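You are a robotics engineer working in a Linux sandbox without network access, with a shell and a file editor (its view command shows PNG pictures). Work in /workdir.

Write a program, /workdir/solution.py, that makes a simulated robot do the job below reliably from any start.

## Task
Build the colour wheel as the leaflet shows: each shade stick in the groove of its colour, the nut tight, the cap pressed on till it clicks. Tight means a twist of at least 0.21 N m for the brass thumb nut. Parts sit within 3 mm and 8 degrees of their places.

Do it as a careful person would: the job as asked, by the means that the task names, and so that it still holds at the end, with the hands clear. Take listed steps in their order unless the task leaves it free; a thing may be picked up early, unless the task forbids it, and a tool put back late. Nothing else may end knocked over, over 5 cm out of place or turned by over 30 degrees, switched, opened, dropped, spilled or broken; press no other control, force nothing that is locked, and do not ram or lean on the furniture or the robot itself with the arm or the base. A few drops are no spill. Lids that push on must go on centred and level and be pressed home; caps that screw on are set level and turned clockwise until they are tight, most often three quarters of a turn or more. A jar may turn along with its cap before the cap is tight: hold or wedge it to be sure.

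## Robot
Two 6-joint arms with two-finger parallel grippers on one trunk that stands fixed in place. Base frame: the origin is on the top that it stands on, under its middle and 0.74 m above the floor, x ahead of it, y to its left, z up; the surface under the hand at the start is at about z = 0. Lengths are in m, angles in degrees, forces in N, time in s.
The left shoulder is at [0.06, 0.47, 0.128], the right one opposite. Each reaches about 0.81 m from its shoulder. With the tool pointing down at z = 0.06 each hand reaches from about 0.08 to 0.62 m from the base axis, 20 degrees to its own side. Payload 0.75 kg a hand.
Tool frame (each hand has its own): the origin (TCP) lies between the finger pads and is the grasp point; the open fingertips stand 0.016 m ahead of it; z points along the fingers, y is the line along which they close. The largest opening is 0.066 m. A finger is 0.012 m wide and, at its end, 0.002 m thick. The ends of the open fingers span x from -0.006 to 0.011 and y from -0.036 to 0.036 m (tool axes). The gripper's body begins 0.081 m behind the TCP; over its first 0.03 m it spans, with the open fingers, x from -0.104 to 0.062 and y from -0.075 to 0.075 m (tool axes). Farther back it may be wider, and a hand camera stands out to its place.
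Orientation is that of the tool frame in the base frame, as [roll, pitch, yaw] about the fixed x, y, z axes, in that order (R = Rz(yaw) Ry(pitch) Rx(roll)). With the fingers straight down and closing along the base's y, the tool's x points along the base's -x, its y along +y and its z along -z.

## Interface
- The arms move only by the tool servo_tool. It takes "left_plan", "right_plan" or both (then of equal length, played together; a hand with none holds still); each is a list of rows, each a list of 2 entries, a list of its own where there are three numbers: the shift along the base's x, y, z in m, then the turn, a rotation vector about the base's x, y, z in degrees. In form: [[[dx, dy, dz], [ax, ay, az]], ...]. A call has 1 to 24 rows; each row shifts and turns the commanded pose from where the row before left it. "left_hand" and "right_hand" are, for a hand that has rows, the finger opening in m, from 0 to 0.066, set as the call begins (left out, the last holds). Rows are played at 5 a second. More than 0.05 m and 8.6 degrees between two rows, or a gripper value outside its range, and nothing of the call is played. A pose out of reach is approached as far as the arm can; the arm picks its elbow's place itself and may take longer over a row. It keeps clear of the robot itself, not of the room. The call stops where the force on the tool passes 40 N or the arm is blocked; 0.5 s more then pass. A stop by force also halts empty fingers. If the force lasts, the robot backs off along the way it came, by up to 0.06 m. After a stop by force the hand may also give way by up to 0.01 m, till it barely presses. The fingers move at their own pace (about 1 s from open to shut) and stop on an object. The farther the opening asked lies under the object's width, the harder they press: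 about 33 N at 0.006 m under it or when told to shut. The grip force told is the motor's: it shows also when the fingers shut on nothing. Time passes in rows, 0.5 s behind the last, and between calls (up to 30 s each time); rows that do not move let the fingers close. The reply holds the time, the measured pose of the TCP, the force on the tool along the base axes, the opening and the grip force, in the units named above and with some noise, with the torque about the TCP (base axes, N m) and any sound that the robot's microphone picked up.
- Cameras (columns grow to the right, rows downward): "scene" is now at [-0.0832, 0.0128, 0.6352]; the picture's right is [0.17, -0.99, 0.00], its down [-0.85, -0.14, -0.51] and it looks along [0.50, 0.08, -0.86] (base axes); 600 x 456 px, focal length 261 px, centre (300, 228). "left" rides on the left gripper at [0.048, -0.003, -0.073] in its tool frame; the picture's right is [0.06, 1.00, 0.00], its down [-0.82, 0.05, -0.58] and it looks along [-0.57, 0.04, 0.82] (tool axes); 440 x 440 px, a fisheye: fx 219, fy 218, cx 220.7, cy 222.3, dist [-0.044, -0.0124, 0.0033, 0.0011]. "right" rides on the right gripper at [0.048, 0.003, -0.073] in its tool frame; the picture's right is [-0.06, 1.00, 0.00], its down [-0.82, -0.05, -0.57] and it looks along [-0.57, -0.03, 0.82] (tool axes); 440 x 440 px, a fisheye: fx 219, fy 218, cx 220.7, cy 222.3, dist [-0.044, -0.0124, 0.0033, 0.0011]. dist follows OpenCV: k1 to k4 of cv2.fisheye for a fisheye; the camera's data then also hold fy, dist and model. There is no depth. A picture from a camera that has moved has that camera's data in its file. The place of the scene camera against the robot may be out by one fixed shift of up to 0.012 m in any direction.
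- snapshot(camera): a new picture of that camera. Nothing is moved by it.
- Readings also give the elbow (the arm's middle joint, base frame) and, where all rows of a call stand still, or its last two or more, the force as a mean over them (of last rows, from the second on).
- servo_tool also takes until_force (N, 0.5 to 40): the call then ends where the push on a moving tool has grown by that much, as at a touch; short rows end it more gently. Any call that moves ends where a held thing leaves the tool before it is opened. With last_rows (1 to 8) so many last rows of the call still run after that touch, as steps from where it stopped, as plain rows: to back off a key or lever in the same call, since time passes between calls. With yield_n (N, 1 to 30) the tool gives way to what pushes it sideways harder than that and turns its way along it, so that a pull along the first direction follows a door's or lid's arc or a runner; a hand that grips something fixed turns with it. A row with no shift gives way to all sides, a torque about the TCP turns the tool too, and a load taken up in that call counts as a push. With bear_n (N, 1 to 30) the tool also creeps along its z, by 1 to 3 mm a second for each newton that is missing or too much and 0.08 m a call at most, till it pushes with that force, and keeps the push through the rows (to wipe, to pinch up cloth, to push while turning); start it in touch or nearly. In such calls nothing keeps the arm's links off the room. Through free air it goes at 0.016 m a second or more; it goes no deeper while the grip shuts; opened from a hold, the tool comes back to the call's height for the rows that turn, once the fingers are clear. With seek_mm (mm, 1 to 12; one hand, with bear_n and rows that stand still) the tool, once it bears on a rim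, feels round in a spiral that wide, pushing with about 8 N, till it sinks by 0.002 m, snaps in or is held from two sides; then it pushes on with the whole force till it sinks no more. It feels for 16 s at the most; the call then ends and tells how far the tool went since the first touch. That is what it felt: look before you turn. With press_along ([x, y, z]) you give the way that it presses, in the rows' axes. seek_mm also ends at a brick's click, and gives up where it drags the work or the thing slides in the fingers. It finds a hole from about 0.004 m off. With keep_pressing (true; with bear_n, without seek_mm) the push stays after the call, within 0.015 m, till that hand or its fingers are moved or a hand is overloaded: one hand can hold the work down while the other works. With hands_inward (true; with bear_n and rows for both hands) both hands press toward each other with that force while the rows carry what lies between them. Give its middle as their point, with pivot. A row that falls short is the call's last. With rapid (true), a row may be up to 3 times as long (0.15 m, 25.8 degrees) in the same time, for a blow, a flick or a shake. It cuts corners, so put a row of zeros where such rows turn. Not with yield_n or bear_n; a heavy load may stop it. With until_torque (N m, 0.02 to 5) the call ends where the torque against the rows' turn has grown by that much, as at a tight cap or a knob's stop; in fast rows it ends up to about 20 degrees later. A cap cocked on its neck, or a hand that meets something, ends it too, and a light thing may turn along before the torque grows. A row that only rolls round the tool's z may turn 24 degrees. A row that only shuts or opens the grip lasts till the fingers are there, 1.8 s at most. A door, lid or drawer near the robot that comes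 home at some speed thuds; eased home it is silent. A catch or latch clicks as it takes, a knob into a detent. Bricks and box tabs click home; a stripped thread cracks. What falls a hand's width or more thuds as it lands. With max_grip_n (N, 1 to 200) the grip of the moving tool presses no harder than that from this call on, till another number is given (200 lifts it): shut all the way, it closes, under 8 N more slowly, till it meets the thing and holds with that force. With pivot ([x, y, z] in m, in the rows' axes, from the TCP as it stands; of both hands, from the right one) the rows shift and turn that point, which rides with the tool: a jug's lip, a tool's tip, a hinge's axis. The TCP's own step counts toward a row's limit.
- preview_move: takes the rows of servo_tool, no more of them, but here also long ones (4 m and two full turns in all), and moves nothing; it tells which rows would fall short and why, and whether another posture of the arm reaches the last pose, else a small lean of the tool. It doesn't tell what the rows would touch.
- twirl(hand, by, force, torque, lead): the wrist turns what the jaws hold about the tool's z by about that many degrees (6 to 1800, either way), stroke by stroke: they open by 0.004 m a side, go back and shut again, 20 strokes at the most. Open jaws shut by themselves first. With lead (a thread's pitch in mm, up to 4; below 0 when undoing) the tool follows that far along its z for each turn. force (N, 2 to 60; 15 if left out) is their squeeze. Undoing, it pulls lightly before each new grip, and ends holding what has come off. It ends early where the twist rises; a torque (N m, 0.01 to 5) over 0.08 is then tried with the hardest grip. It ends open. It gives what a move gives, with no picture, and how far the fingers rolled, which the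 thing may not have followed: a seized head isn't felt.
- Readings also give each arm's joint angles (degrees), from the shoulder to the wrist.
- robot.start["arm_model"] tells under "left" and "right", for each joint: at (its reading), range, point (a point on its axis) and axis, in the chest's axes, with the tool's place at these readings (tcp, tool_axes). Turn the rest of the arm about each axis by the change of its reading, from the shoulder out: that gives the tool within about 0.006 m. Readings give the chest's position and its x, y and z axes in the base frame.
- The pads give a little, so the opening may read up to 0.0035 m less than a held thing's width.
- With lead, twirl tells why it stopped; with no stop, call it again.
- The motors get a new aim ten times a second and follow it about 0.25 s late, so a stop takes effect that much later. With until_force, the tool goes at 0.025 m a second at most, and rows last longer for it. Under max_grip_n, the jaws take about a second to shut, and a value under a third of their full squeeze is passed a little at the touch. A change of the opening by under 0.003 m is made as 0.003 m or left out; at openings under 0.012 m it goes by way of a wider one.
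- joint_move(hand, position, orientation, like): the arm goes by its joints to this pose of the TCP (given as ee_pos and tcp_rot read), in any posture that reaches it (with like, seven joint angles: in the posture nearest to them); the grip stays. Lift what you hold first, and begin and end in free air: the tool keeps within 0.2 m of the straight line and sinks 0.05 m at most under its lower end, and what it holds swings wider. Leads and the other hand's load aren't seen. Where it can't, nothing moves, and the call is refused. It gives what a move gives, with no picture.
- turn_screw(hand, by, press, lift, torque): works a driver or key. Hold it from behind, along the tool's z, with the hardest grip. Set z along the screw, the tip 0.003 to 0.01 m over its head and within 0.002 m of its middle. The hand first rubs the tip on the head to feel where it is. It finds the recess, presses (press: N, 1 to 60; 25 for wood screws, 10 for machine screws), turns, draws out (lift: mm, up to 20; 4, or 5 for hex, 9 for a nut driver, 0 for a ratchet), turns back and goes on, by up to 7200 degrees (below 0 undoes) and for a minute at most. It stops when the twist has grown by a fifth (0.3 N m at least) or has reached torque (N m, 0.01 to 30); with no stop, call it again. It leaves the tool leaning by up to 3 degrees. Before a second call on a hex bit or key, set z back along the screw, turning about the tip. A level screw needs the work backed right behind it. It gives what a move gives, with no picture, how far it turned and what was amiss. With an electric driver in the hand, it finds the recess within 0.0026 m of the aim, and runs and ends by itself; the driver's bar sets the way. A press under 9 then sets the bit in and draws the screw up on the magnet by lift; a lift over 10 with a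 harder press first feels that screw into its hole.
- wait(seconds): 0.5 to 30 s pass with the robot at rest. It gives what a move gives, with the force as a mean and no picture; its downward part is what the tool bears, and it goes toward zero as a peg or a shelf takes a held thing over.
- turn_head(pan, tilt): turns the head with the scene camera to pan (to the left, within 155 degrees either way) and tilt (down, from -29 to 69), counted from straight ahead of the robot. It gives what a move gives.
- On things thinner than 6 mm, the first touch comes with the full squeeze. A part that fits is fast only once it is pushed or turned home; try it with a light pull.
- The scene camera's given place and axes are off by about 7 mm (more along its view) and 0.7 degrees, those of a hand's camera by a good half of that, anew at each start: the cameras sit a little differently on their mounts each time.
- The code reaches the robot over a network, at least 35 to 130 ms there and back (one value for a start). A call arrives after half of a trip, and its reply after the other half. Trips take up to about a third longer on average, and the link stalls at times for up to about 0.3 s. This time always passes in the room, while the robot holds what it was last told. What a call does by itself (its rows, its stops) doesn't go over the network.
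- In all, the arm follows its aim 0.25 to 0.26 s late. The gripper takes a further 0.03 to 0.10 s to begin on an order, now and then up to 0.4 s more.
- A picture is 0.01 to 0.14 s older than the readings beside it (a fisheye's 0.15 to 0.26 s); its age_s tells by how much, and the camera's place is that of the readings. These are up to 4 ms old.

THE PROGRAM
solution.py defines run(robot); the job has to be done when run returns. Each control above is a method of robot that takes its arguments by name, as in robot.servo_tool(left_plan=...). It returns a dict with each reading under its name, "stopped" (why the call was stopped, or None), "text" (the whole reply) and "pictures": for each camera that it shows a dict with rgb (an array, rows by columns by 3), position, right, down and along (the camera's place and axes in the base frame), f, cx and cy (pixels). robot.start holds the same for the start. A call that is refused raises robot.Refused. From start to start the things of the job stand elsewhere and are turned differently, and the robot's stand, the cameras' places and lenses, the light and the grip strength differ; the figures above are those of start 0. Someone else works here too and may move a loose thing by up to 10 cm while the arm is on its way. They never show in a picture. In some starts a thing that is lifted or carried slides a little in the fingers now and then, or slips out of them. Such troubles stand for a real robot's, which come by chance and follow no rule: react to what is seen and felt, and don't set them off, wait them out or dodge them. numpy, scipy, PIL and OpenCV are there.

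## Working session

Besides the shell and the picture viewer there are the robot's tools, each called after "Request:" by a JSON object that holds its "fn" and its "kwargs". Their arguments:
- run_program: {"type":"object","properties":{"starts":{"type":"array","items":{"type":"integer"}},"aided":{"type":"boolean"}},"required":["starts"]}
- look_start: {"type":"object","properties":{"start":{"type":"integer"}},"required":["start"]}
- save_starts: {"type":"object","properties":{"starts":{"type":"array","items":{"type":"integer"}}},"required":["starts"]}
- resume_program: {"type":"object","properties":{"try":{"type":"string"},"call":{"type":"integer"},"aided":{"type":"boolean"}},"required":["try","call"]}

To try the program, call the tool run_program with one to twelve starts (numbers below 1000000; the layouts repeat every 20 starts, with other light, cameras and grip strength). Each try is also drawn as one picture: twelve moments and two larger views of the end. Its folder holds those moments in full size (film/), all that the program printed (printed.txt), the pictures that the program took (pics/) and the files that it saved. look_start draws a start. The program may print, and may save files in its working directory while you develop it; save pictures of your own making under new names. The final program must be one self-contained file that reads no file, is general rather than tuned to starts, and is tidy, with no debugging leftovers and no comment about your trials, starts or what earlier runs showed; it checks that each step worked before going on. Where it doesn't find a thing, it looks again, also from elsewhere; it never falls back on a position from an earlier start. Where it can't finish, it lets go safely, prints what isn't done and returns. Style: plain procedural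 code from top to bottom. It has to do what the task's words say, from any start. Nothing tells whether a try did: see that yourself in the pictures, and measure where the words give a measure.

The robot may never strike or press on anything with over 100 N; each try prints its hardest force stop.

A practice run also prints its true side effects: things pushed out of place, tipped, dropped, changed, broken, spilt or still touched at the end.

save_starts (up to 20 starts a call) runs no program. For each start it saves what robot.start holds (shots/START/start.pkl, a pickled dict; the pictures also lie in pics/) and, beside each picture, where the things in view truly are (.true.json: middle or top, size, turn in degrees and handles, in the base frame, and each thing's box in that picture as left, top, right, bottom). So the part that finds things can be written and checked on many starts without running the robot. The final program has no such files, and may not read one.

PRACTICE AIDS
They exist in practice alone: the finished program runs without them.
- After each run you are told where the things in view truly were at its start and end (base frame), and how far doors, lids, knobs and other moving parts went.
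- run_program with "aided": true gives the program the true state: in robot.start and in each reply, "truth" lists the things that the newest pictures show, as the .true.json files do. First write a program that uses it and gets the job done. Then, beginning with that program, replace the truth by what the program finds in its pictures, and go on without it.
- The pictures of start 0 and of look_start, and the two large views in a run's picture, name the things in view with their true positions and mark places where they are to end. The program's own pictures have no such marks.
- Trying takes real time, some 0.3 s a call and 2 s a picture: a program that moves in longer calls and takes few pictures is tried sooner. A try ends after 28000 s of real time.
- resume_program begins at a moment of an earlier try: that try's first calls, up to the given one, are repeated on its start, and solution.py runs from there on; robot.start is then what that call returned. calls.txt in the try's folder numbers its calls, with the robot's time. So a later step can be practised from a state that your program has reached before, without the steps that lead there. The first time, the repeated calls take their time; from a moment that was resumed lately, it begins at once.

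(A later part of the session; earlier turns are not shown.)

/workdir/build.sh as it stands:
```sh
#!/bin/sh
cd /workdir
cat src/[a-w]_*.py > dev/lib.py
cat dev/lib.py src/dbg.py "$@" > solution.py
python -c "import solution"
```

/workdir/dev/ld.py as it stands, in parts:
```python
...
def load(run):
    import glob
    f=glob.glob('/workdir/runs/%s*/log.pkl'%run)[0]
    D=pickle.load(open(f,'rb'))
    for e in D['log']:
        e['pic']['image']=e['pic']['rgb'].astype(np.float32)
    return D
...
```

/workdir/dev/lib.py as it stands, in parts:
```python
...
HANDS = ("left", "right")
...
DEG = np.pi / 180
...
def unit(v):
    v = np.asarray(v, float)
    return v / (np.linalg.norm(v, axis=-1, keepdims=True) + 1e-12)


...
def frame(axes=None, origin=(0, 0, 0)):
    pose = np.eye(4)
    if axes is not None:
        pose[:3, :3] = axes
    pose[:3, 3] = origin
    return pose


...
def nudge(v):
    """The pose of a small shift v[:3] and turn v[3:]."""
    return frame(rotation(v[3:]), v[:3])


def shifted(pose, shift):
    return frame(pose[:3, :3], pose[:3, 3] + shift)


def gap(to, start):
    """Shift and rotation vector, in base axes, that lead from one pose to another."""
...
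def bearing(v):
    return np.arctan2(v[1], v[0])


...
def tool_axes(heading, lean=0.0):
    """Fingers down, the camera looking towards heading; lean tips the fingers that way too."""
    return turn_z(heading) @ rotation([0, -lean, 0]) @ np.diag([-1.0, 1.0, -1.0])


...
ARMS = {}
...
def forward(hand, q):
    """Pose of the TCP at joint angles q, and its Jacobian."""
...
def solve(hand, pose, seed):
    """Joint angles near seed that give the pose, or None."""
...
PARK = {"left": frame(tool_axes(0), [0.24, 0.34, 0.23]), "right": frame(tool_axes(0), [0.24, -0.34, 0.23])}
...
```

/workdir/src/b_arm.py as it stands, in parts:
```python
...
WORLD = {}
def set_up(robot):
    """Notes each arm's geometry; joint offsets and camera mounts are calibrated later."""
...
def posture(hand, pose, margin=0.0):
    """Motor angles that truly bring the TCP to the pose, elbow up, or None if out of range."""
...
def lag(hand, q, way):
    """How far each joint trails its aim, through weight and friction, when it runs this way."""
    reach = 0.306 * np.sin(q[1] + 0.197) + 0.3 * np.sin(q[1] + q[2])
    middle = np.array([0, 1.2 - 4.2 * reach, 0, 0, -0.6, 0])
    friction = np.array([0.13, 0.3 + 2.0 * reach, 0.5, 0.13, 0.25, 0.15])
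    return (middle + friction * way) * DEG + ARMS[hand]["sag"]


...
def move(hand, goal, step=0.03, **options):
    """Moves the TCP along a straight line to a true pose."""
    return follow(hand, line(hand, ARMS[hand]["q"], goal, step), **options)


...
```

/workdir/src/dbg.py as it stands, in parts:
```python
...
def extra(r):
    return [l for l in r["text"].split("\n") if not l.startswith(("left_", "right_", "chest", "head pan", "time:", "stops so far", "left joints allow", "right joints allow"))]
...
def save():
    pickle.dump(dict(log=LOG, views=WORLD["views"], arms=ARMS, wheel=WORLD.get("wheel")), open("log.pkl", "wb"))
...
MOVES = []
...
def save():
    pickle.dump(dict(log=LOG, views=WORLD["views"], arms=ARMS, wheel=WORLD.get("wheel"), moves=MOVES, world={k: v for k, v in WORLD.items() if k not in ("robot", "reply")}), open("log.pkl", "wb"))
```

```bash
cd /workdir; cat src/c_cam.py src/d_wheel.py src/e_stick.py src/f_way.py
```

```text
# ---------------------------------------------------------------- cameras

def camera_pose(picture):
    axes = np.array([picture["right"], picture["down"], picture["along"]]).T
    return frame(Rotation.from_matrix(axes).as_matrix(), picture["position"])


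def look(camera):
    """A new picture, with the camera's calibrated pose."""
    picture = dict(WORLD["robot"].snapshot(camera=camera)["pictures"][camera])
    picture["pose"] = camera_pose(picture)
    picture["image"] = picture["rgb"].astype(np.float32)
    if camera in HANDS:
        arm = ARMS[camera]
        q = solve(camera, picture["pose"] @ inverse(arm["told_mount"]), arm["q"])
        picture["q"] = arm["q"] = arm["q"] if q is None else q
        picture["hand"] = camera
        picture["opening"] = float(reading(camera, "gripper_width"))
        picture["pose"] = hand_pose(camera) @ arm["mount"]
    return picture


def project(picture, points):
    """Pixels of points given in the camera's frame."""
    x, y, z = np.moveaxis(np.asarray(points, float), -1, 0)
    if "dist" in picture:
        radius = np.hypot(x, y) + 1e-12
        angle = np.arctan2(radius, z)
        scale = angle * np.polyval(np.r_[picture["dist"][::-1], 1], np.minimum(angle, 1.3) ** 2) / radius
    else:
        scale = 1 / np.maximum(z, 1e-6)
    return np.stack([x * scale * picture["f"] + picture["cx"], y * scale * picture.get("fy", picture["f"]) + picture["cy"]], -1)


def pixels(picture, points):
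    """Pixels of points given in the base frame."""
    return project(picture, apply(inverse(picture["pose"]), points))


def rays(picture, uv):
    """Lines of sight of pixels, in the camera's frame."""
    uv = np.asarray(uv, float)
    x, y = (uv[..., 0] - picture["cx"]) / picture["f"], (uv[..., 1] - picture["cy"]) / picture.get("fy", picture["f"])
    if "dist" not in picture:
        return unit(np.stack([x, y, np.ones_like(x)], -1))
    angle = radius = np.hypot(x, y) + 1e-12
    for _ in range(8):
        angle = radius / np.polyval(np.r_[picture["dist"][::-1], 1], np.minimum(angle, 1.3) ** 2)
    return np.stack([x / radius * np.sin(angle), y / radius * np.sin(angle), np.cos(angle)], -1)


def sample(image, uv):
    where = [uv[..., 1].ravel(), uv[..., 0].ravel()]
    layers = [map_coordinates(image[..., c], where, order=1, mode="nearest") for c in range(image.shape[2])]
    return np.stack(layers, -1).reshape(uv.shape[:-1] + (-1,))


def tint(rgb):
    """Two hue coordinates that shadows hardly change, and a weak measure of brightness."""
    red, green, blue = np.moveaxis(np.asarray(rgb, np.float32), -1, 0)
    total = red + green + blue + 30
    return np.stack([(red - green) / total, (blue - 0.5 * (red + green)) / total, 0.08 * np.log(total)], -1)


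def plan_view(picture, plane, half_x, half_y, cell):
    """The picture laid flat on a plane (rows along its x), and the base-frame point of each cell."""
    grid = np.stack(np.meshgrid(np.arange(-half_x, half_x + cell / 2, cell), np.arange(-half_y, half_y + cell / 2, cell), 0.0,
                                indexing="ij"), -1)[:, :, 0]
    points = apply(plane, grid)
    uv = pixels(picture, points).astype(np.float32)
    return cv2.remap(picture["image"], uv[..., 0], uv[..., 1], cv2.INTER_LINEAR), points


def likeness(tints, uv, expected):
    """Correlation between the tints at sets of pixels and the expected ones."""
    rows, columns = tints.shape[:2]
    seen = tints[np.clip(np.rint(uv[..., 1]).astype(int), 0, rows - 1), np.clip(np.rint(uv[..., 0]).astype(int), 0, columns - 1)]
    seen, expected = seen - seen.mean(-2, keepdims=True), expected - expected.mean(0)
    return (seen * expected).sum((-1, -2)) / np.sqrt((seen ** 2).sum((-1, -2)) * (expected ** 2).sum() + 1e-9)


def edge_normals(picture, pose, points, along, outward):
    """Pixels of model edge points and the outward normals of their edges in the picture."""
    uv = project(picture, apply(pose, points))
    tangent = project(picture, apply(pose, points + 1e-4 * along)) - uv
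    normal = unit(np.c_[tangent[:, 1], -tangent[:, 0]])
    return uv, normal * np.sign((normal * (project(picture, apply(pose, points + 1e-4 * outward)) - uv)).sum(1))[:, None]


def sharpen_edges(picture, uv, normal, offset, width=2.0):
    """Moves each offset to where the colour is half way between the edge's two sides."""
    for _ in range(2):
        run = sample(picture["image"], uv[:, None] + (offset[:, None] + np.linspace(-width, width, 9))[..., None] * normal[:, None])
        step = run[:, 0] - run[:, -1]
        share = ((run - run[:, -1:]) * step[:, None]).sum(2) / ((step ** 2).sum(1)[:, None] + 1e-6)
        offset = offset + np.clip((share[:, 1:-1].sum(1) + 0.5) * width / 4 - width, -1, 1)
    return uv + offset[:, None] * normal


def colour_edges(picture, uv, normal, inside, outside, reach):
    """Looks along each normal for the step from the inside colour to the outside one."""
    offsets = np.arange(-reach - 1.5, reach + 1.51, 0.5)
    run = tint(sample(picture["image"], uv[:, None] + offsets[None, :, None] * normal[:, None]))
    inside, outside, offsets = tint(inside)[:, None], tint(outside)[:, None], offsets[3:-3]
    misfit = np.linalg.norm(run[:, :-6] - run[:, 6:] - inside + outside, axis=2) / np.linalg.norm(inside - outside, axis=2)
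    stray = np.linalg.norm((run[:, :-6] - inside)[..., :2], axis=2) + np.linalg.norm((run[:, 6:] - outside)[..., :2], axis=2)
    best = np.argmin(misfit + stray + 0.02 * np.abs(offsets), 1)
    each = np.arange(len(uv))
    return sharpen_edges(picture, uv, normal, offsets[best]), (misfit[each, best] < 0.65) & (stray[each, best] < 0.3)


def fit_edges(picture, pose, points, uv, normal, scale, prior, spread):
    """Robust fit of a pose (in the camera's frame) to edge points; returns it, the misses and the information."""
    def misses(p):
        return ((project(picture, apply(p, points)) - uv) * normal).sum(1)

    stiffness = np.diag((0.5 / np.asarray(spread)) ** 2)
    for _ in range(4):
        miss = misses(pose)
        slope = np.array([(misses(pose @ nudge(1e-5 * e)) - miss) / 1e-5 for e in np.eye(6)]).T
        weight = 1 / (1 + (miss / scale) ** 2) ** 2
        information = slope.T @ (slope * weight[:, None])
        drift = gap(inverse(prior) @ pose, np.eye(4))
        pose = pose @ nudge(-np.linalg.solve(information + stiffness, slope.T @ (weight * miss) + stiffness @ drift))
    return pose, misses(pose), information / 0.5 ** 2


# ---------------------------------------------------------------- the wheel and the calibration

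# The wheel's frame lies in the middle of its top, x along the red groove; the colours follow clockwise.
COLOURS = {
    "red": (200, 35, 35), "orange": (225, 105, 25), "yellow": (210, 200, 30), "green": (50, 175, 35),
    "teal": (35, 145, 130), "blue": (35, 85, 200), "purple": (125, 45, 180), "pink": (235, 100, 170),
    "brown": (105, 60, 38), "black": (38, 38, 38), "grey": (135, 138, 140), "white": (230, 228, 222)}
WOOD = (195, 172, 130)
MAT_TOP = 0.008
WHEEL_TOP = 0.048
POST_HEIGHT, PIN_HEIGHT, PIN_CIRCLE = 0.088, 0.006, 0.0329
STEM_START, HEAD_START, HEAD_END, STEM_HALF, HEAD_HALF = 0.0378, 0.0696, 0.079, 0.00556, 0.0133


def groove_axes(colour):
    return turn_z(-list(COLOURS).index(colour) * 30 * DEG)


def wheel_patches(filled=()):
    """Points on the wheel's top and their tints."""
    points, colours = [], []
    for colour, rgb in COLOURS.items():
        spots = [(0.0745, 0.0097), (0.0745, -0.0097), (0.063, 0), (0.074, 0)]
        spots += [] if colour in filled else [(0.042, 0), (0.052, 0)]
        points += [groove_axes(colour) @ [r, t, 0] for r, t in spots]
        points += [groove_axes(colour) @ level(15 * DEG) * r for r in (0.048, 0.058, 0.067, 0.076)]
        colours += [rgb] * len(spots) + [WOOD] * 4
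    return np.array(points), tint(colours)


def wheel_edges(filled=()):
    """Points on the outlines of the T-shaped colour marks that no stick hides, their normals and colours."""
    points, normals, colours = [], [], []
    for colour, rgb in COLOURS.items():
        for side in (1, -1):
            edge = [(HEAD_START, side * t, -1, 0) for t in (0.0088, 0.011)]
            edge += [(r, side * HEAD_HALF, 0, side) for r in (0.072, 0.0743, 0.0766)]
            edge += [(HEAD_END, side * t, 1, 0) for t in (0.0088, 0.011)]
            if colour not in filled:
                edge += [(r, side * STEM_HALF, 0, side) for r in (0.04, 0.0425, 0.045, 0.047, 0.0665)]
                edge += [(STEM_START, side * t, -1, 0) for t in (0.001, 0.003)]
                edge += [(HEAD_END, side * t, 1, 0) for t in (0.002, 0.0055)]
            points += [groove_axes(colour) @ [e[0], e[1], 0] for e in edge]
            normals += [groove_axes(colour) @ [e[2], e[3], 0] for e in edge]
            colours += [rgb] * len(edge)
    return np.array(points), np.array(normals), np.array(colours, float)


def spot_wheel(picture):
    """Searches the whole table for the wheel; returns its rough pose and how well it matches."""
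    cell = 0.0025
    flat, points = plan_view(picture, frame(None, [0.3, 0, WHEEL_TOP]), 0.36, 0.45, cell)
    flat = cv2.GaussianBlur(tint(flat), (0, 0), 0.8)
    spots, expected = wheel_patches()
    vivid = cv2.boxFilter(np.linalg.norm(flat[..., :2] - cv2.blur(flat[..., :2], (9, 9)), axis=2), -1, (61, 61))
    centres = np.argwhere(vivid > 0.35 * vivid.max())
    centres = centres[(centres % 2 == 0).all(1)]
    best = (-1, None)
    for yaw in np.arange(0, 360, 6) * DEG:
        offsets = (spots[::2] @ turn_z(yaw).T)[:, 1::-1] / cell
        scores = likeness(flat, centres[:, None, ::-1] + offsets, expected[::2])
        if scores.max() > best[0]:
            best = (scores.max(), frame(turn_z(yaw), points[tuple(centres[scores.argmax()])]))
    return best[1], best[0]


def rough_wheel(picture, pose, reach):
    """Moves the wheel's pose (in the camera's frame) to where its colours match within reach pixels."""
    tints = cv2.GaussianBlur(tint(picture["image"]), (0, 0), 1.0)
    spots, expected = wheel_patches(WORLD.get("filled", ()))
    uv = project(picture, apply(pose, spots))
    keep = in_view(picture, uv)
    if keep.sum() < 25:
        return pose
    spots, expected, uv = spots[keep], expected[keep], uv[keep]
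    steps = np.arange(-reach, reach + 1, 2.0)
    shifts = np.stack(np.meshgrid(steps, steps), -1).reshape(-1, 2)
    shift = shifts[likeness(tints, uv + shifts[:, None], expected).argmax()]
    pose = nudge(np.r_[0, 0, 0, np.cross(rays(picture, uv.mean(0)), rays(picture, uv.mean(0) + shift))]) @ pose
    dice = np.random.RandomState(0)
    for size in (1, 1, 0.7, 0.5, 0.35, 0.25):
        tries = dice.randn(300, 6) * [0.003, 0.003, 0.006, 0.03, 0.03, 0.04] * size
        moved = np.einsum("nij,pj->npi", Rotation.from_rotvec(tries[:, 3:]).as_matrix(), spots) + tries[:, None, :3]
        scores = likeness(tints, project(picture, apply(pose, moved)), expected)
        pose = pose @ nudge(tries[np.argsort(-scores)[:6]].mean(0))
    return pose


def in_view(picture, uv):
    rows, columns = picture["image"].shape[:2]
    if "dist" in picture:
        return np.hypot(uv[..., 0] - picture["cx"], uv[..., 1] - picture["cy"]) < 0.48 * rows
    return (uv > 1).all(-1) & (uv[..., 0] < columns - 2) & (uv[..., 1] < rows - 2)


def measure_wheel(picture, reach=0, spread=(0.01, 0.05)):
    """Fits the colour marks; returns the wheel's pose in the camera's frame, its information and the edges' count."""
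    pose = inverse(picture["pose"]) @ WORLD["wheel"]
    if reach:
        pose = rough_wheel(picture, pose, reach)
    prior = pose
    points, outward, colours = wheel_edges(WORLD.get("filled", ()))
    for search, scale in ((4, 3), (3, 1.5), (2, 0.8), (1.5, 0.6)):
        uv, normal = edge_normals(picture, pose, points, np.cross(UP, outward), outward)
        uv, good = colour_edges(picture, uv, normal, colours, np.tile(WOOD, (len(uv), 1)), search)
        good &= in_view(picture, uv)
        pose, miss, information = fit_edges(picture, pose, points[good], uv[good], normal[good], scale, prior, np.repeat(spread, 3))
    return pose, information, int((np.abs(miss) < 0.7).sum())


def calibrate():
    """Finds the joint offsets, camera mounts and wheel pose that explain all views of the wheel."""
    views = WORLD["views"]
    wheel = WORLD["wheel"]

    def unpack(x):
        return ({h: x[6 + 12 * i:12 + 12 * i] for i, h in enumerate(HANDS)},
                {h: ARMS[h]["told_mount"] @ nudge(x[12 + 12 * i:18 + 12 * i]) for i, h in enumerate(HANDS)}, wheel @ nudge(x[:6]))

    def misses(x):
        offsets, mounts, pose = unpack(x)
        out = [x[:6] / [0.03, 0.03, 0.01, 0.05, 0.05, 0.1]]
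        out += [x[6 + 12 * i:18 + 12 * i] / ([0.02, 0.01, 0.01, 0.06, 0.04, 0.06] + [0.004] * 3 + [0.006] * 3) for i in range(2)]
        for hand, q, seen, weights in views:
            expected = inverse(forward(hand, q + offsets[hand])[0] @ mounts[hand]) @ pose
            out.append(weights @ gap(inverse(seen) @ expected, np.eye(4)))
        return np.concatenate(out)

    start = np.concatenate([np.zeros(6)] + [np.r_[ARMS[h]["offsets"], gap(inverse(ARMS[h]["told_mount"]) @ ARMS[h]["mount"], np.eye(4))]
                                            for h in HANDS])
    fit = least_squares(misses, start, loss="soft_l1", f_scale=3.0, x_scale=0.01, max_nfev=12)
    offsets, mounts, WORLD["wheel"] = unpack(fit.x)
    for hand in HANDS:
        ARMS[hand].update(offsets=offsets[hand], mount=mounts[hand])
    return fit


def add_view(hand):
    """Looks at the wheel for the calibration; tells whether it was seen well."""
    picture = look(hand)
    pose, information, count = measure_wheel(picture, 36 if sum(v[0] == hand for v in WORLD["views"]) < 3 else 12)
    if count < 110:
        return False
    spread = np.linalg.inv(information) + np.diag([0.0002 ** 2] * 3 + [0.001 ** 2] * 3)
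    WORLD["views"].append((hand, picture["q"], pose, np.linalg.cholesky(np.linalg.inv(spread)).T))
    return True



# ---------------------------------------------------------------- seeing sticks

# A stick's frame lies in the middle of its hole on the labelled face, x towards the nail.
STICK_THICK, STICK_HALF, LABEL_HALF, HOLE = 0.0025, 0.00568, 0.0039, 0.00257
STICK_BACK, LABEL_START, LABEL_END, BODY_END, NAIL_END = -0.007, 0.0173, 0.0434, 0.049, 0.073


def stick_edges(labelled):
    """Points on the outlines of a stick's white body and their normals, which lead off the white."""
    edge = []
    for side in (1, -1):
        edge += [(x, side * STICK_HALF, 0, side) for x in np.arange(0, 0.047, 0.003)]
        for x, y, _ in map(level, side * np.arange(10, 180, 22.5) * DEG):
            edge += [(HOLE * x, HOLE * y, -x, -y)]
            edge += [(STICK_BACK + STICK_HALF * (1 + x), STICK_HALF * y, x, y)] if x < 0 else []
        if labelled:
            edge += [(x, side * LABEL_HALF, 0, -side) for x in np.arange(0.0195, 0.042, 0.003)]
            edge += [(x, side * y, way, 0) for x, way in ((LABEL_START, 1), (LABEL_END, -1)) for y in (0.0005, 0.0015, 0.0025)]
    edge = np.array(edge)
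    return np.c_[edge[:, :2], np.zeros(len(edge))], np.c_[edge[:, 2:], np.zeros(len(edge))]


def fading_edges(picture, uv, normal, reach):
    """Looks along each normal for the step from white to anything else."""
    offsets = np.arange(-reach - 1, reach + 1.01, 0.5)
    run = np.log(sample(picture["image"], uv[:, None] + offsets[None, :, None] * normal[:, None]).min(2) + 15)
    drop = run[:, :-4] - run[:, 4:]
    best = np.argmax(np.minimum(drop, 0.25 + 0.2 * drop) * np.exp(-0.25 * (offsets[2:-2] / reach) ** 2), 1)
    return sharpen_edges(picture, uv, normal, offsets[2:-2][best], 1.6), drop[np.arange(len(uv)), best] > 0.07


def fit_stick(picture, colour, pose, spread, prior=None):
    """Fits a stick's outlines; returns its pose and the share of the outlines that was found."""
    camera = picture["pose"]
    pose, prior = inverse(camera) @ pose, inverse(camera) @ (pose if prior is None else prior)
    points, outward = stick_edges(colour != "white")
    for search, scale in ((3, 2), (2, 1.2), (1.5, 0.6), (1.5, 0.4)):
        uv, normal = edge_normals(picture, pose, points, np.cross(UP, outward), outward)
        uv, good = fading_edges(picture, uv, normal, search)
        good &= in_view(picture, uv)
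        pose, miss, _ = fit_edges(picture, pose, points[good], uv[good], normal[good], scale, prior, spread)
    if "dbg" in WORLD: WORLD["dbg"] = (points[good], outward[good], miss, uv[good])
    return camera @ pose, (np.abs(miss) < 0.7).sum() / len(points)


# ---------------------------------------------------------------- keeping clear

# Radius and height of the cylinders that make up each round part, from its foot up.
SHAPES = {
    "cover": ((0.044, 0.006), (0.014, 0.022)), "sleeve": ((0.011, 0.036),), "washer": ((0.011, 0.002),),
    "nut": ((0.015, 0.015),), "cap": ((0.0087, 0.0195),)}
PARK = {"left": frame(tool_axes(0), [0.24, 0.34, 0.23]), "right": frame(tool_axes(0), [0.24, -0.34, 0.23])}


def ring(radius, height, count):
    angles = np.arange(count) * 2 * np.pi / count
    return np.c_[radius * np.cos(angles), radius * np.sin(angles), np.full(count, height)]


def outline(name):
    """Points on a part's surface, in its own frame."""
    if name in COLOURS:
        return np.array([[x, y, 0.001] for x in np.linspace(STICK_BACK, NAIL_END, 11) for y in (-0.006, 0.006)])
    return np.vstack([ring(r, z, 6 + int(r * 600)) for radius, top in SHAPES[name] for z in np.arange(top, 0, -0.012)
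                      for r in np.arange(radius, 0.005, -0.014)])


def obstacles(but=()):
    """Points on everything that a hand must not touch."""
    wheel = [ring(r, 0.003, int(r * 560)) for r in np.arange(0.082, 0.02, -0.012)] + [ring(0.065, -0.025, 24)]
    wheel += [ring(0.003, z, 3) for z in np.arange(POST_HEIGHT, 0, -0.008)]
    trunk = [ring(0.045 if z < 0.1 else 0.032, z, 12) for z in np.arange(0.01, 0.35, 0.02)]
    parts = [apply(pose, outline(name)) for name, pose in WORLD["places"].items() if name not in but]
    return np.vstack([apply(WORLD["wheel"], np.vstack(wheel)), WORLD["backdrop"]] + trunk + parts)


def hand_boxes(opening):
    """Boxes round the gripper's body, its two cameras and its fingers, in the tool frame."""
    boxes = [[[-0.039, -0.076, -0.22], [0.032, 0.076, -0.078]], [[0.03, -0.011, -0.096], [0.062, 0.011, -0.074]],
             [[-0.12, -0.025, -0.145], [-0.06, 0.025, -0.095]]]
    for back, front, thick, top, tip in ((-0.006, 0.012, 0.006, 0.005, 0.016), (-0.013, 0.016, 0.015, -0.012, 0.005),
                                         (-0.022, 0.024, 0.025, -0.035, -0.012), (-0.028, 0.032, 0.03, -0.078, -0.035)):
        boxes += [[[back, opening / 2, top], [front, opening / 2 + thick, tip]], [[back, -opening / 2 - thick, top], [front, -opening / 2, tip]]]
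    return np.array(boxes)


def clearance(pose, boxes, points):
    """Least distance from the boxes of a hand at this pose to the points."""
    local = apply(inverse(pose), points[np.linalg.norm(points - pose[:3, 3], axis=1) < 0.27])[:, None]
    outside = np.maximum(np.maximum(boxes[:, 0] - local, local - boxes[:, 1]), 0)
    return np.sqrt((outside ** 2).sum(2).min(initial=1.0))


def raised(hand, pose, height):
    """The pose lifted to a height, and drawn towards the shoulder as far as the arm's reach demands."""
    lifted = shifted(pose, UP * max(0, height - pose[2, 3]))
    inward = unit((ARMS[hand]["shoulder"] - pose[:3, 3]) * [1, 1, 0])
    for pull in np.arange(0, 0.07, 0.005):
        if posture(hand, shifted(lifted, pull * inward)) is not None:
            return shifted(lifted, pull * inward)
    return pose


def travel(hand, goal, opening=None):
    """Takes the hand and its load to a pose by the lowest way that is clear; the other hand makes room first."""
    arm, other = ARMS[hand], HANDS[1 - HANDS.index(hand)]
    if goal is not PARK[hand] and np.linalg.norm(hand_pose(other)[:3, 3] - PARK[other][:3, 3]) > 0.03:
        travel(other, PARK[other])
    start, points = hand_pose(hand), obstacles()
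    boxes = hand_boxes(max(opening or 0, reading(hand, "gripper_width")))
    if arm.get("load"):
        load = apply(arm["held"], outline(arm["load"]))
        boxes = np.vstack([boxes, [[load.min(0) - 0.002, load.max(0) + 0.002]]])
    enough = min(0.016, 0.8 * clearance(start, boxes, points), 0.8 * clearance(goal, boxes, points))
    near = np.linalg.norm(goal[:3, 3] - start[:3, 3]) < 0.06
    best = (-1, None)
    for height in (0.0,) * int(near) + (0.06, 0.095, 0.14, 0.185, 0.23):
        for bow in (0, 0.06, -0.06, 0.12, -0.12) if height == 0.095 and arm.get("load") else (0,):
            path = line(hand, arm["q"], raised(hand, start, height)) if height > start[2, 3] else [arm["q"]]
            path += line(hand, path[-1], raised(hand, goal, height), bow=bow)
            path += line(hand, path[-1], goal) if height > goal[2, 3] else []
            steps = [0.5 * (a + b) for a, b in zip(path, path[1:])] + path
            room = min(clearance(forward(hand, q + arm["offsets"])[0], boxes, points) for q in steps)
            best = max(best, (room, path), key=lambda way: way[0])
            if room >= enough:
                return follow(hand, path, opening=opening, rest=1)
    if best[0] < 0.003:
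        raise Trouble("the %s hand finds no clear way" % hand)
    return follow(hand, best[1], opening=opening, rest=1)
```

```bash
cd /workdir; cat src/dbg.py src/xc.py src/x3.py src/x4.py dev/ld.py
```

```text
# ---------------------------------------------------------------- debugging
import pickle, time, traceback
np.set_printoptions(precision=2, suppress=True, linewidth=220)
LOG = []
_look = look
def look(camera):
    p = _look(camera)
    LOG.append(dict(pic={k: v for k, v in p.items() if k != "image"}, camera=camera, tag=WORLD.get("tag"), time=WORLD["reply"]["time"],
                    world=pickle.dumps({k: v for k, v in WORLD.items() if k not in ("robot", "reply", "views")}), arms=pickle.dumps(ARMS),
                    truth=WORLD["reply"].get("truth")))
    return p
def say(*a):
    print("[%.0f]" % WORLD["reply"]["time"], *a)
def extra(r):
    return [l for l in r["text"].split("\n") if not l.startswith(("left_", "right_", "chest", "head pan", "time:", "stops so far", "left joints allow", "right joints allow"))]
_note = note
def note(r):
    if extra(r) or r["stopped"]: print("   !", r["time"], r["stopped"], extra(r))
    return _note(r)
def mm(T): return (T[:3, 3] * 1e3).round(1)
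def er(h, goal):
    e = gap(goal, hand_pose(h)); return "err %s %s F %s" % ((e[:3] * 1e3).round(1), (e[3:] / DEG).round(1), reading(h, "force"))
def save():
    pickle.dump(dict(log=LOG, views=WORLD["views"], arms=ARMS, wheel=WORLD.get("wheel")), open("log.pkl", "wb"))
def eul(T): return Rotation.from_matrix(T[:3, :3]).as_euler("xyz", True).round(1)
def ps(T): return "%s %s" % (mm(T), eul(T))
MOVES = []
_play = play
def play(hand, aims, opening=None, rest=0, **o):
    q0 = ARMS[hand]["q"].copy(); a0 = ARMS[hand]["aim"].copy(); t0 = WORLD["reply"]["time"]
    r = _play(hand, aims, opening, rest, **o)
    MOVES.append(dict(hand=hand, q0=q0, a0=a0, aims=aims, q1=ARMS[hand]["q"].copy(), goal=WORLD.pop("goal_q", None), tag=WORLD.get("tag"), t0=t0, t1=r["time"], o=o, rest=rest, sag=ARMS[hand]["sag"].copy(), force=reading(hand, "force")))
    return r
_follow = follow
def follow(hand, path, **k):
    WORLD["goal_q"] = path[-1]; return _follow(hand, path, **k)
def save():
    pickle.dump(dict(log=LOG, views=WORLD["views"], arms=ARMS, wheel=WORLD.get("wheel"), moves=MOVES, world={k: v for k, v in WORLD.items() if k not in ("robot", "reply")}), open("log.pkl", "wb"))
def calib():
    for h in HANDS: move(h, PARK[h])
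    WORLD["wheel"], sc = spot_wheel(look("scene")); say("wheel", mm(WORLD["wheel"]), bearing(WORLD["wheel"][:3, 0]) / DEG, sc)
    for hand in HANDS:
        for turn, back, z, lean in ((0, .11, .19, 0), (0, .03, .19, 25), (-50, .11, .17, 0), (-65, .1, .11, 0), (0, .1, .1, 0), (0, .12, .11, -15), (0, .08, .11, 25), (60, .1, .11, 0), (50, .07, .16, 15)):
            c = WORLD["wheel"][:3, 3]
            a = bearing(c - ARMS[hand]["shoulder"]) + turn * DEG
            g = frame(tool_axes(a, lean * DEG), np.r_[c[:2], z] - back * level(a))
            if posture(hand, g) is None: say("skip"); continue
            travel(hand, g)
            ok = add_view(hand); t = time.time(); e = er(hand, g); fit = calibrate()
        say(hand, ok, e, "cost %.1f" % fit.cost, ARMS[hand]["offsets"] / DEG, mm(ARMS[hand]["mount"]), mm(WORLD["wheel"]), round(time.time() - t, 1))
def from_truth(robot):
    tr = robot.start["truth"]; tr = tr["things"] if isinstance(tr, dict) else tr
    for t in tr:
        w = t["name"].split()
        if w[-1] == "stick":
            WORLD["places"][w[0]] = frame(turn_z(t["yaw"] * DEG), np.r_[t["centre"][:2], 0.02]) @ frame(None, [-0.033, 0, 0])
        elif w[-1] in SHAPES:
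            WORLD["places"][w[-1]] = frame(None, np.r_[t["centre"][:2], t["foot_top_z"][0]])
    x, y = np.mean([WORLD["places"][c][:2, 3] for c in COLOURS], 0)
    WORLD["backdrop"] = np.array([[x + 0.16 + 0.45 * z, y + t, z] for z in np.arange(0, 0.28, 0.02) for t in np.arange(-0.22, 0.221, 0.02)])
def sett(h, g, **k):
    n = len(MOVES); ok = settle(h, g, **k); say("  settle", ok, len(MOVES) - n, er(h, g))
def seat(colour):
    return WORLD["wheel"] @ frame(groove_axes(colour)) @ frame(None, [PIN_CIRCLE, 0, STICK_THICK])
def one(colour, T, force):
    h = "left" if T[1, 3] > 0 else "right"
    for lean in (7, 14, None):
        if lean is None: say(colour, "unreachable"); return
        R = tool_axes(0, lean * DEG)
        grasp = frame(R, np.array([0.062, 0, -0.001]) - R @ [0.003, 0, 0.0095])
        if all(posture(h, shifted(S @ grasp, UP * z), 2 * DEG) is not None for S in (T, seat(colour)) for z in (0, 0.02)): break
    say(colour, h, lean); WORLD["tag"] = colour + " pick"
    travel(h, shifted(T @ grasp, UP * 0.022), opening=0.03)
    p = look(h)
    T, s = max((fit_stick(p, colour, T @ frame(None, [dx, dy, 0]), [.004, .004, .004, .02, .03, .05]) for dx in (-.002, 0, .002) for dy in (-.002, 0, .002)), key=lambda t: t[1])
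    say("  seen", ps(T), s)
    T = frame(turn_z(bearing(T[:3, 0])), T[:3, 3])
    move(h, T @ grasp); sett(h, T @ grasp)
    T, s = fit_stick(look(h), colour, T, [.004, .004, .004, .02, .03, .05]); say("  before", ps(inverse(hand_pose(h)) @ T), s)
    w = set_fingers(h, 0.0, max_grip_n=force); play(h, [], rest=2)
    T, s = fit_stick(look(h), colour, T, [.004, .004, .004, .02, .03, .05]); held = inverse(hand_pose(h)) @ T
    say("  closed", ps(held), s, w, reading(h, "gripper_width"), reading(h, "grip_force"))
    move(h, shifted(hand_pose(h), UP * 0.015), step=0.005, rest=1)
    T, s = fit_stick(look(h), colour, hand_pose(h) @ held, [.004, .002, .004, .02, .06, .03]); held = inverse(hand_pose(h)) @ T; say("  lifted", ps(held), s)
    WORLD["tag"] = colour + " place"
    g = shifted(seat(colour) @ inverse(held), UP * 0.018)
    del WORLD["places"][colour]; ARMS[h].update(load=colour, held=held); travel(h, g)
    WORLD["filled"].append(colour)
    for z in (0.0085, 0.0005):
        p = look(h)
        T, s = fit_stick(p, colour, hand_pose(h) @ held, [.004, .002, .004, .02, .06, .03]); held = inverse(hand_pose(h)) @ T
        W, _, n = measure_wheel(p, 0, (0.002, 0.008)); W = p["pose"] @ W
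        say("  hover", ps(held), s, "wheel", ps(inverse(WORLD["wheel"]) @ W), n)
        S = W @ inverse(WORLD["wheel"]) @ seat(colour)
        say("  in seat", ps(inverse(S) @ T))
        g = shifted(S @ inverse(held), UP * z)
        move(h, g, step=0.005)
        if z > 0.002: sett(h, g)
    say("  down", er(h, g))
    p = look(h); T, s = fit_stick(p, colour, hand_pose(h) @ held, [.004, .002, .004, .02, .06, .03]); say("  in seat", ps(inverse(S) @ T), s, "held", ps(inverse(hand_pose(h)) @ T))
    set_fingers(h, 0.028); ARMS[h]["load"] = None
    move(h, shifted(hand_pose(h), UP * 0.02), rest=1)
    p = look(h); T, s = fit_stick(p, colour, S, [.003, .003, .003, .03, .06, .05]); W = p["pose"] @ measure_wheel(p, 0, (0.002, 0.008))[0]
    say("  PLACED", ps(inverse(W @ inverse(WORLD["wheel"]) @ seat(colour)) @ T), s)
    WORLD["places"][colour] = T
def run(robot):
    set_up(robot)
    try:
        from_truth(robot); calib()
        for k, colour in enumerate(COLOURS):
            one(colour, WORLD["places"][colour], (8, 15, 200)[k % 3])
        for h in HANDS: travel(h, PARK[h])
    except Exception:
        traceback.print_exc()
    save()
def run(robot):
    set_up(robot); dice = np.random.RandomState(1)
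    try:
        for h in HANDS:
            ARMS[h]["sag"] = np.zeros(6); move(h, PARK[h], learn=False)
        for h in HANDS:
            s = 1 if h == "left" else -1
            r = note(robot.joint_move(hand=h, position=PARK[h][:3, 3].tolist(), orientation=[180, 0, 180], like=list(reading(h, "joint angles"))))
            print(r["text"][:600])
            ARMS[h]["aim"] = PARK[h].copy(); WORLD["tag"] = "data"; n = 0
            while n < 22:
                p = np.array([dice.uniform(0.16, 0.38), s * dice.uniform(-0.06, 0.27), dice.uniform(0.18, 0.22)])
                a = bearing(p - ARMS[h]["shoulder"]) + dice.uniform(-150, 150) * DEG
                g = frame(tool_axes(a, dice.uniform(0, 14) * DEG), p)
                if posture(h, g, 4 * DEG) is None or posture(h, shifted(g, 0.012 * unit(p - ARMS[h]["shoulder"]))) is None: continue
                n += 1; move(h, g, learn=False, rest=1)
                for k in range(4):
                    move(h, g @ nudge(dice.randn(6) * np.repeat([0.003, 0.01], 3)), learn=False)
            WORLD["tag"] = None; move(h, PARK[h], learn=False)
    except Exception:
        traceback.print_exc()
    save()
import pickle, sys, cv2, numpy as np
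sys.path.insert(0,'/workdir')
from dev.plot import grid, plot
np.set_printoptions(precision=2, suppress=True, linewidth=220)
def load(run):
    import glob
    f=glob.glob('/workdir/runs/%s*/log.pkl'%run)[0]
    D=pickle.load(open(f,'rb'))
    for e in D['log']:
        e['pic']['image']=e['pic']['rgb'].astype(np.float32)
    return D
def bgr(im,s=1,txt=None):
    im=np.clip(im,0,255).astype(np.uint8)[...,::-1]
    im=np.ascontiguousarray(cv2.resize(im,None,fx=s,fy=s,interpolation=cv2.INTER_CUBIC) if s!=1 else im)
    if txt is not None: cv2.putText(im,str(txt),(3,14),0,0.5,(0,255,255),1,cv2.LINE_AA)
    return im
```

View /workdir/start0/pics/000_scene.png

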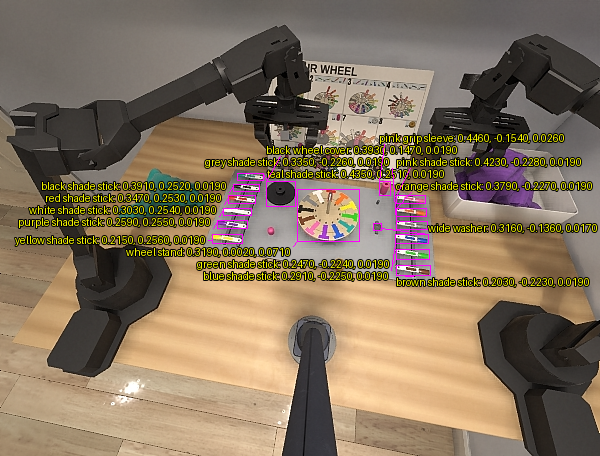

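```bash
cd /workdir; cat dev/plot.py; cat dev/m1.py dev/m2.py; cat > dev/an7.py <<'E'
import sys; sys.path.insert(0,'/workdir')
from dev.ld import *
from dev.lib import *
import dev.lib as L
for run in ('013_start0','013_start3','013_start7'):
    D=load(run); L.ARMS.update(D['arms'])
    for h in HANDS:
        M=[m for m in D['moves'] if m['hand']==h and m['tag']=='data']
        rows=[]
        for i,m in enumerate(M):
            aq=solve(h,m['aims'][-1],m['q1'])
            q=m['q1']; reach = 0.306 * np.sin(q[1] + 0.197) + 0.3 * np.sin(q[1] + q[2])
            rows.append(np.r_[i%5,reach,(aq-q)/DEG,(q-m['q0'])/DEG,(m['goal']-q)/DEG, gap(forward(h,m['goal'])[0],forward(h,q)[0])*np.repeat([1e3,1/DEG],3)])
        R=np.array(rows)
        print(run,h,'goal miss joints mean',R[:,14:20].mean(0),'sd',R[:,14:20].std(0),'cart mean',R[:,20:].mean(0),'sd',R[:,20:].std(0))
        for j in range(6):
            d=R[:,8+j]; ok=np.abs(d)>0.15
            A=np.c_[np.ones(ok.sum()),R[ok,1]-0.45,np.sign(d[ok]),np.sign(d[ok])*(R[ok,1]-0.45)]
            c=np.linalg.lstsq(A,R[ok,2+j],rcond=None)[0]
            print('   j',j,ok.sum(),c,'res',(R[ok,2+j]-A@c).std().round(2))
E
python dev/an7.py
```

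```text
import numpy as np, cv2
CO=[(200,0,0),(0,0,220),(0,150,0),(200,0,200),(0,150,200),(100,100,100),(200,200,0),(0,0,0)]
def plot(series,title='',w=300,h=240,line=True):
    im=np.full((h,w,3),255,np.uint8)
    X=np.concatenate([np.asarray(s[0],float) for s in series]);Y=np.concatenate([np.asarray(s[1],float) for s in series])
    x0,x1,y0,y1=X.min(),X.max()+1e-9,Y.min(),Y.max()+1e-9
    f=lambda x,y:(int(15+(x-x0)/(x1-x0)*(w-25)),int(h-18-(y-y0)/(y1-y0)*(h-45)))
    if y0<0<y1: cv2.line(im,f(x0,0),f(x1,0),(210,210,210))
    if x0<0<x1: cv2.line(im,f(0,y0),f(0,y1),(210,210,210))
    for k,s in enumerate(series):
        P=[f(x,y) for x,y in zip(s[0],s[1])]
        for i,p in enumerate(P):
            cv2.circle(im,p,2,CO[k%8],-1)
            if line and i: cv2.line(im,P[i-1],p,CO[k%8],1,cv2.LINE_AA)
    cv2.putText(im,f'{title} y[{y0:.2f},{y1:.2f}]',(3,14),0,0.45,(0,0,0),1,cv2.LINE_AA)
    cv2.putText(im,f'x[{x0:.2f},{x1:.2f}]',(3,h-4),0,0.42,(0,0,0),1,cv2.LINE_AA)
    cv2.rectangle(im,(0,0),(w-1,h-1),(0,0,0))
    return im
def grid(ims,n,name='/tmp/a.png'):
    ims=list(ims)
    while len(ims)%n: ims.append(np.zeros_like(ims[0]))
    cv2.imwrite(name,np.vstack([np.hstack(ims[i:i+n]) for i in range(0,len(ims),n)]))
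from dev.ld import *
from dev.lib import *
D=load('008');L=D['log']
def pv(i,c,hx,hy,cell,R=None,gain=1,tick=5):
    f,_=plan_view(L[i]['pic'],frame(R,c),hx,hy,cell)
    im=bgr(255*np.clip(f*gain/255,0,1)**0.8,1,i)
    h,w=im.shape[:2]
    for k in np.arange(-200,200,tick):
        x=int(round(w/2-.5+k*1e-3/cell)); y=int(round(h/2-.5+k*1e-3/cell)); l=14 if k==0 else 9 if k%10==0 else 4
        cv2.line(im,(x,h-1),(x,h-1-l),(0,0,255)); cv2.line(im,(w-1,y),(w-1-l,y),(0,0,255))
    return im
if __name__=='__main__':
    R=turn_z(-1*DEG)
    ims=[pv(i,[0.247,-0.224,0.0195],0.011,0.046,0.00007,R,g,1) for i,g in ((22,1),(21,1),(24,1),(27,1))]
    grid(ims,1)
from dev.m1 import *
W=D['wheel']
def side(i,c,hz,hy,cell,gain=1):
    # vertical plane through c facing the camera; rows go down
    p=L[i]['pic']; d=np.asarray(c)-p['pose'][:3,3]; a=bearing(d)
    R=np.array([-UP,level(a-np.pi/2),np.cross(-UP,level(a-np.pi/2))]).T
    print(i,'elev',np.arctan2(-d[2],np.hypot(*d[:2]))/DEG, np.linalg.norm(d))
    return pv(i,c,hz,hy,cell,R,gain,1)
if __name__=='__main__':
    ims=[]
    def wl(i):
        WORLD['wheel']=W; p=L[i]['pic']; T,inf,n=measure_wheel(p,8); T=p['pose']@T; print(i,T[:3,3]*1e3,n); return T
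    for i,col in ((45,'green'),(44,'green'),(38,'teal')):
        T=wl(i)@frame(groove_axes(col)); ims.append(pv(i,apply(T,[0.032,0,0]),0.02,0.02,0.0001,T[:3,:3],1,1))
    T=wl(42)@frame(groove_axes('teal')); ims.append(side(42,apply(T,[0.032,0,0]),0.02,0.02,0.0001,1.5))
    for i in (41,42,39,38):
        T=wl(i); ims.append(side(i,apply(T,[0,0,0.075]),0.02,0.02,0.0001,1.3))
    grid(ims,4)
013_start0 left goal miss joints mean [ 0.09 -0.58 -0.6  -0.04  0.77  0.11] sd [0.16 0.31 0.4  0.15 0.31 0.21] cart mean [-0.97  0.92  6.77 -0.34 -0.22  0.04] sd [1.   1.02 2.07 0.24 0.21 0.14]
   j 0 87 [ 0.09 -0.21  0.17 -0.04] res 0.14
   j 1 82 [-1.17 -1.71  1.17  1.59] res 0.26
   j 2 94 [-0.82 -2.13  0.44 -0.69] res 0.41
   j 3 97 [-0.05 -0.04  0.18 -0.1 ] res 0.14
   j 4 98 [ 0.32  0.67  0.13 -0.69] res 0.33
   j 5 102 [ 0.09 -0.17  0.18 -0.45] res 0.2
013_start0 right goal miss joints mean [ 0.03 -0.69 -0.19  0.05  0.57  0.06] sd [0.18 0.34 0.42 0.17 0.28 0.22] cart mean [-1.46 -1.62  5.77  0.3  -0.15 -0.02] sd [1.22 1.09 2.39 0.28 0.24 0.15]
   j 0 84 [-0.01 -0.63  0.14 -0.36] res 0.18
   j 1 79 [-1.38 -1.67  1.18  2.98] res 0.32
   j 2 98 [-0.26 -1.55  0.63  1.06] res 0.38
   j 3 99 [ 0.07  0.35  0.19 -0.03] res 0.17
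   j 4 90 [ 0.01 -0.25  0.29  0.13] res 0.3
   j 5 101 [ 0.03 -0.77  0.19 -0.  ] res 0.21
013_start3 left goal miss joints mean [ 0.07 -0.65 -0.4  -0.    0.72  0.07] sd [0.13 0.28 0.35 0.13 0.31 0.19] cart mean [-1.12  1.44  6.41 -0.29 -0.17  0.02] sd [0.81 1.12 2.02 0.25 0.17 0.15]
   j 0 90 [ 0.06 -0.16  0.15 -0.12] res 0.13
   j 1 92 [-1.35 -3.16  1.06  1.89] res 0.3
   j 2 99 [-0.45 -0.25  0.43 -0.  ] res 0.35
   j 3 98 [-0.03 -0.41  0.11 -0.22] res 0.13
   j 4 97 [ 0.17 -0.22  0.28  0.44] res 0.33
   j 5 103 [ 0.07  0.03  0.17 -0.32] res 0.19
013_start3 right goal miss joints mean [-0.03 -0.36 -0.53  0.02  0.57 -0.05] sd [0.14 0.29 0.36 0.16 0.27 0.2 ] cart mean [-0.07 -0.44  5.31  0.29 -0.15  0.03] sd [0.89 1.22 1.92 0.24 0.22 0.16]
   j 0 88 [-0.04  0.01  0.16 -0.07] res 0.14
   j 1 95 [-1.09 -4.69  1.14  1.53] res 0.28
   j 2 98 [-0.54  0.41  0.55 -0.29] res 0.36
   j 3 95 [ 0.05  0.4   0.15 -0.25] res 0.15
   j 4 96 [ 0.02  0.32  0.24 -0.13] res 0.26
   j 5 101 [-0.07 -0.11  0.24  0.23] res 0.19
013_start7 left goal miss joints mean [ 0.21 -0.29 -0.57 -0.05  0.51  0.2 ] sd [0.19 0.26 0.37 0.17 0.26 0.26] cart mean [-1.15 -0.42  4.72 -0.29 -0.2  -0.  ] sd [0.73 1.14 1.56 0.24 0.18 0.17]
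   j 0 86 [ 0.17 -0.5   0.19 -0.18] res 0.16
   j 1 97 [-0.87 -2.51  1.11  1.96] res 0.21
   j 2 96 [-0.74 -2.21  0.51  0.6 ] res 0.31
   j 3 95 [-0.05  0.12  0.18 -0.08] res 0.16
   j 4 98 [ 0.04  1.21  0.26 -0.06] res 0.27
   j 5 96 [ 0.14 -0.78  0.26 -0.14] res 0.21
013_start7 right goal miss joints mean [-0.11 -0.68 -0.05  0.02  0.41 -0.03] sd [0.14 0.31 0.36 0.18 0.29 0.22] cart mean [-0.58 -2.08  5.02  0.3  -0.16 -0.07] sd [0.76 0.93 2.48 0.26 0.24 0.17]
   j 0 89 [-0.11 -0.15  0.19  0.27] res 0.15
   j 1 75 [-1.44 -3.    1.19  1.87] res 0.27
   j 2 103 [-0.1  -0.78  0.45  0.02] res 0.35
   j 3 96 [ 0.03  0.1   0.17 -0.07] res 0.17
   j 4 96 [-0.15  0.07  0.2  -0.16] res 0.31
   j 5 96 [-0.05 -0.13  0.24 -0.13] res 0.18
```

```bash
cd /workdir; python - <<'E'
import re
s=open('src/b_arm.py').read()
s=s.replace("middle = np.array([0, 1.2 - 4.2 * reach, 0, 0, -0.6, 0])","middle = np.array([0, -2.7 * reach, -0.5, 0, 0.05, 0])")
s=s.replace("friction = np.array([0.13, 0.3 + 2.0 * reach, 0.5, 0.13, 0.25, 0.15])","friction = np.array([0.17, 0.3 + 1.9 * reach, 0.5, 0.17, 0.25, 0.2])")
open('src/b_arm.py','w').write(s)
E
cat > src/x5.py <<'E'
def jm(h, goal):
    arm = ARMS[h]; q = posture(h, goal); q0 = arm["q"].copy(); t0 = WORLD["reply"]["time"]
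    aim = forward(h, q + lag(h, q, np.sign(q - q0)))[0]
    like = np.insert(q, 2, 0) / DEG
    r = note(WORLD["robot"].joint_move(hand=h, position=aim[:3, 3].tolist(), orientation=Rotation.from_matrix(aim[:3, :3]).as_euler("xyz", True).tolist(), like=like.tolist()))
    MOVES.append(dict(hand=h, q0=q0, a0=arm["aim"].copy(), aims=[aim], q1=arm["q"].copy(), goal=q, tag="data", t0=t0, t1=r["time"]))
    arm["aim"] = aim
def run(robot):
    set_up(robot); dice = np.random.RandomState(1)
    global note
    note = _note
    try:
        for h in HANDS:
            ARMS[h]["sag"] = np.zeros(6); move(h, PARK[h], learn=False)
        for h in HANDS:
            s = 1 if h == "left" else -1
            n = 0
            while n < 14:
                p = np.array([dice.uniform(0.16, 0.38), s * dice.uniform(-0.06, 0.27), dice.uniform(0.18, 0.22)])
                a = bearing(p - ARMS[h]["shoulder"]) + dice.uniform(-150, 150) * DEG
                g = frame(tool_axes(a, dice.uniform(0, 14) * DEG), p)
                if posture(h, g, 4 * DEG) is None or posture(h, shifted(g, 0.012 * unit(p - ARMS[h]["shoulder"]))) is None: continue
                n += 1; jm(h, g)
                for k in range(4):
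                    g2 = g @ nudge(dice.randn(6) * np.repeat([0.003, 0.01], 3))
                    jm(h, g2 if posture(h, g2) is not None else g)
            jm(h, PARK[h]); MOVES.pop()
        print(WORLD["reply"]["text"][:200], extra(WORLD["reply"]))
    except Exception:
        traceback.print_exc()
    save()
E
./build.sh src/x5.py
```

```text
(no output)
```

Request:
{"fn": "run_program", "kwargs": {"starts": [0]}}

```text
start 0: the program ran to its end; ended at 173 s after 144 calls; force stops 0; side effects: none; picture: runs/014_start0/film.png
truly, at the start (base frame, m): wheel stand middle [0.319, 0.002, 0.071], turned -91.0 degrees; red shade stick middle [0.347, 0.253, 0.019], turned 89.0 degrees; orange shade stick middle [0.379, -0.227, 0.019], turned -91.0 degrees; yellow shade stick middle [0.215, 0.256, 0.019], turned 89.0 degrees; green shade stick middle [0.247, -0.224, 0.019], turned -91.0 degrees; teal shade stick middle [0.435, 0.251, 0.019], turned 89.0 degrees; blue shade stick middle [0.291, -0.225, 0.019], turned -91.0 degrees; purple shade stick middle [0.259, 0.255, 0.019], turned 89.0 degrees; pink shade stick middle [0.423, -0.228, 0.019], turned -91.0 degrees; brown shade stick middle [0.203, -0.223, 0.019], turned -91.0 degrees; black shade stick middle [0.391, 0.252, 0.019], turned 89.0 degrees; grey shade stick middle [0.335, -0.226, 0.019], turned -91.0 degrees; white shade stick middle [0.303, 0.254, 0.019], turned 89.0 degrees; black wheel cover middle [0.393, 0.147, 0.019], turned -91.0 degrees; pink grip sleeve middle [0.446, -0.154, 0.026], turned 139.0 degrees; wide washer middle [0.316, -0.136, 0.017], turned -91.0 degrees
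truly, at the end (base frame, m): wheel stand middle [0.319, 0.002, 0.071], turned -91.0 degrees; red shade stick middle [0.347, 0.253, 0.019], turned 89.0 degrees; orange shade stick middle [0.379, -0.227, 0.019], turned -91.0 degrees; yellow shade stick middle [0.215, 0.256, 0.019], turned 89.0 degrees; green shade stick middle [0.247, -0.224, 0.019], turned -91.0 degrees; teal shade stick middle [0.435, 0.251, 0.019], turned 89.0 degrees; blue shade stick middle [0.291, -0.225, 0.019], turned -91.0 degrees; purple shade stick middle [0.259, 0.255, 0.019], turned 89.0 degrees; pink shade stick middle [0.423, -0.228, 0.019], turned -91.0 degrees; brown shade stick middle [0.203, -0.223, 0.019], turned -91.0 degrees; black shade stick middle [0.391, 0.252, 0.019], turned 89.0 degrees; grey shade stick middle [0.335, -0.226, 0.019], turned -91.0 degrees; white shade stick middle [0.303, 0.254, 0.019], turned 89.0 degrees; black wheel cover middle [0.393, 0.147, 0.019], turned -91.0 degrees; pink grip sleeve middle [0.446, -0.154, 0.026], turned 139.0 degrees; wide washer middle [0.316, -0.136, 0.017], turned -91.0 degrees
time: 173.3
left_ee_pos: [0.2373, 0.3421, 0.2317]
left_tcp_rot: [-179.6, 0.1, 179.9]
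left_force: [0.9, 0.1, 0.0]
left_wrist_torque: [0.03, -0.01, -0.04]
left_gripper_width: 0.066
left_grip_force: 0.1
 []
```

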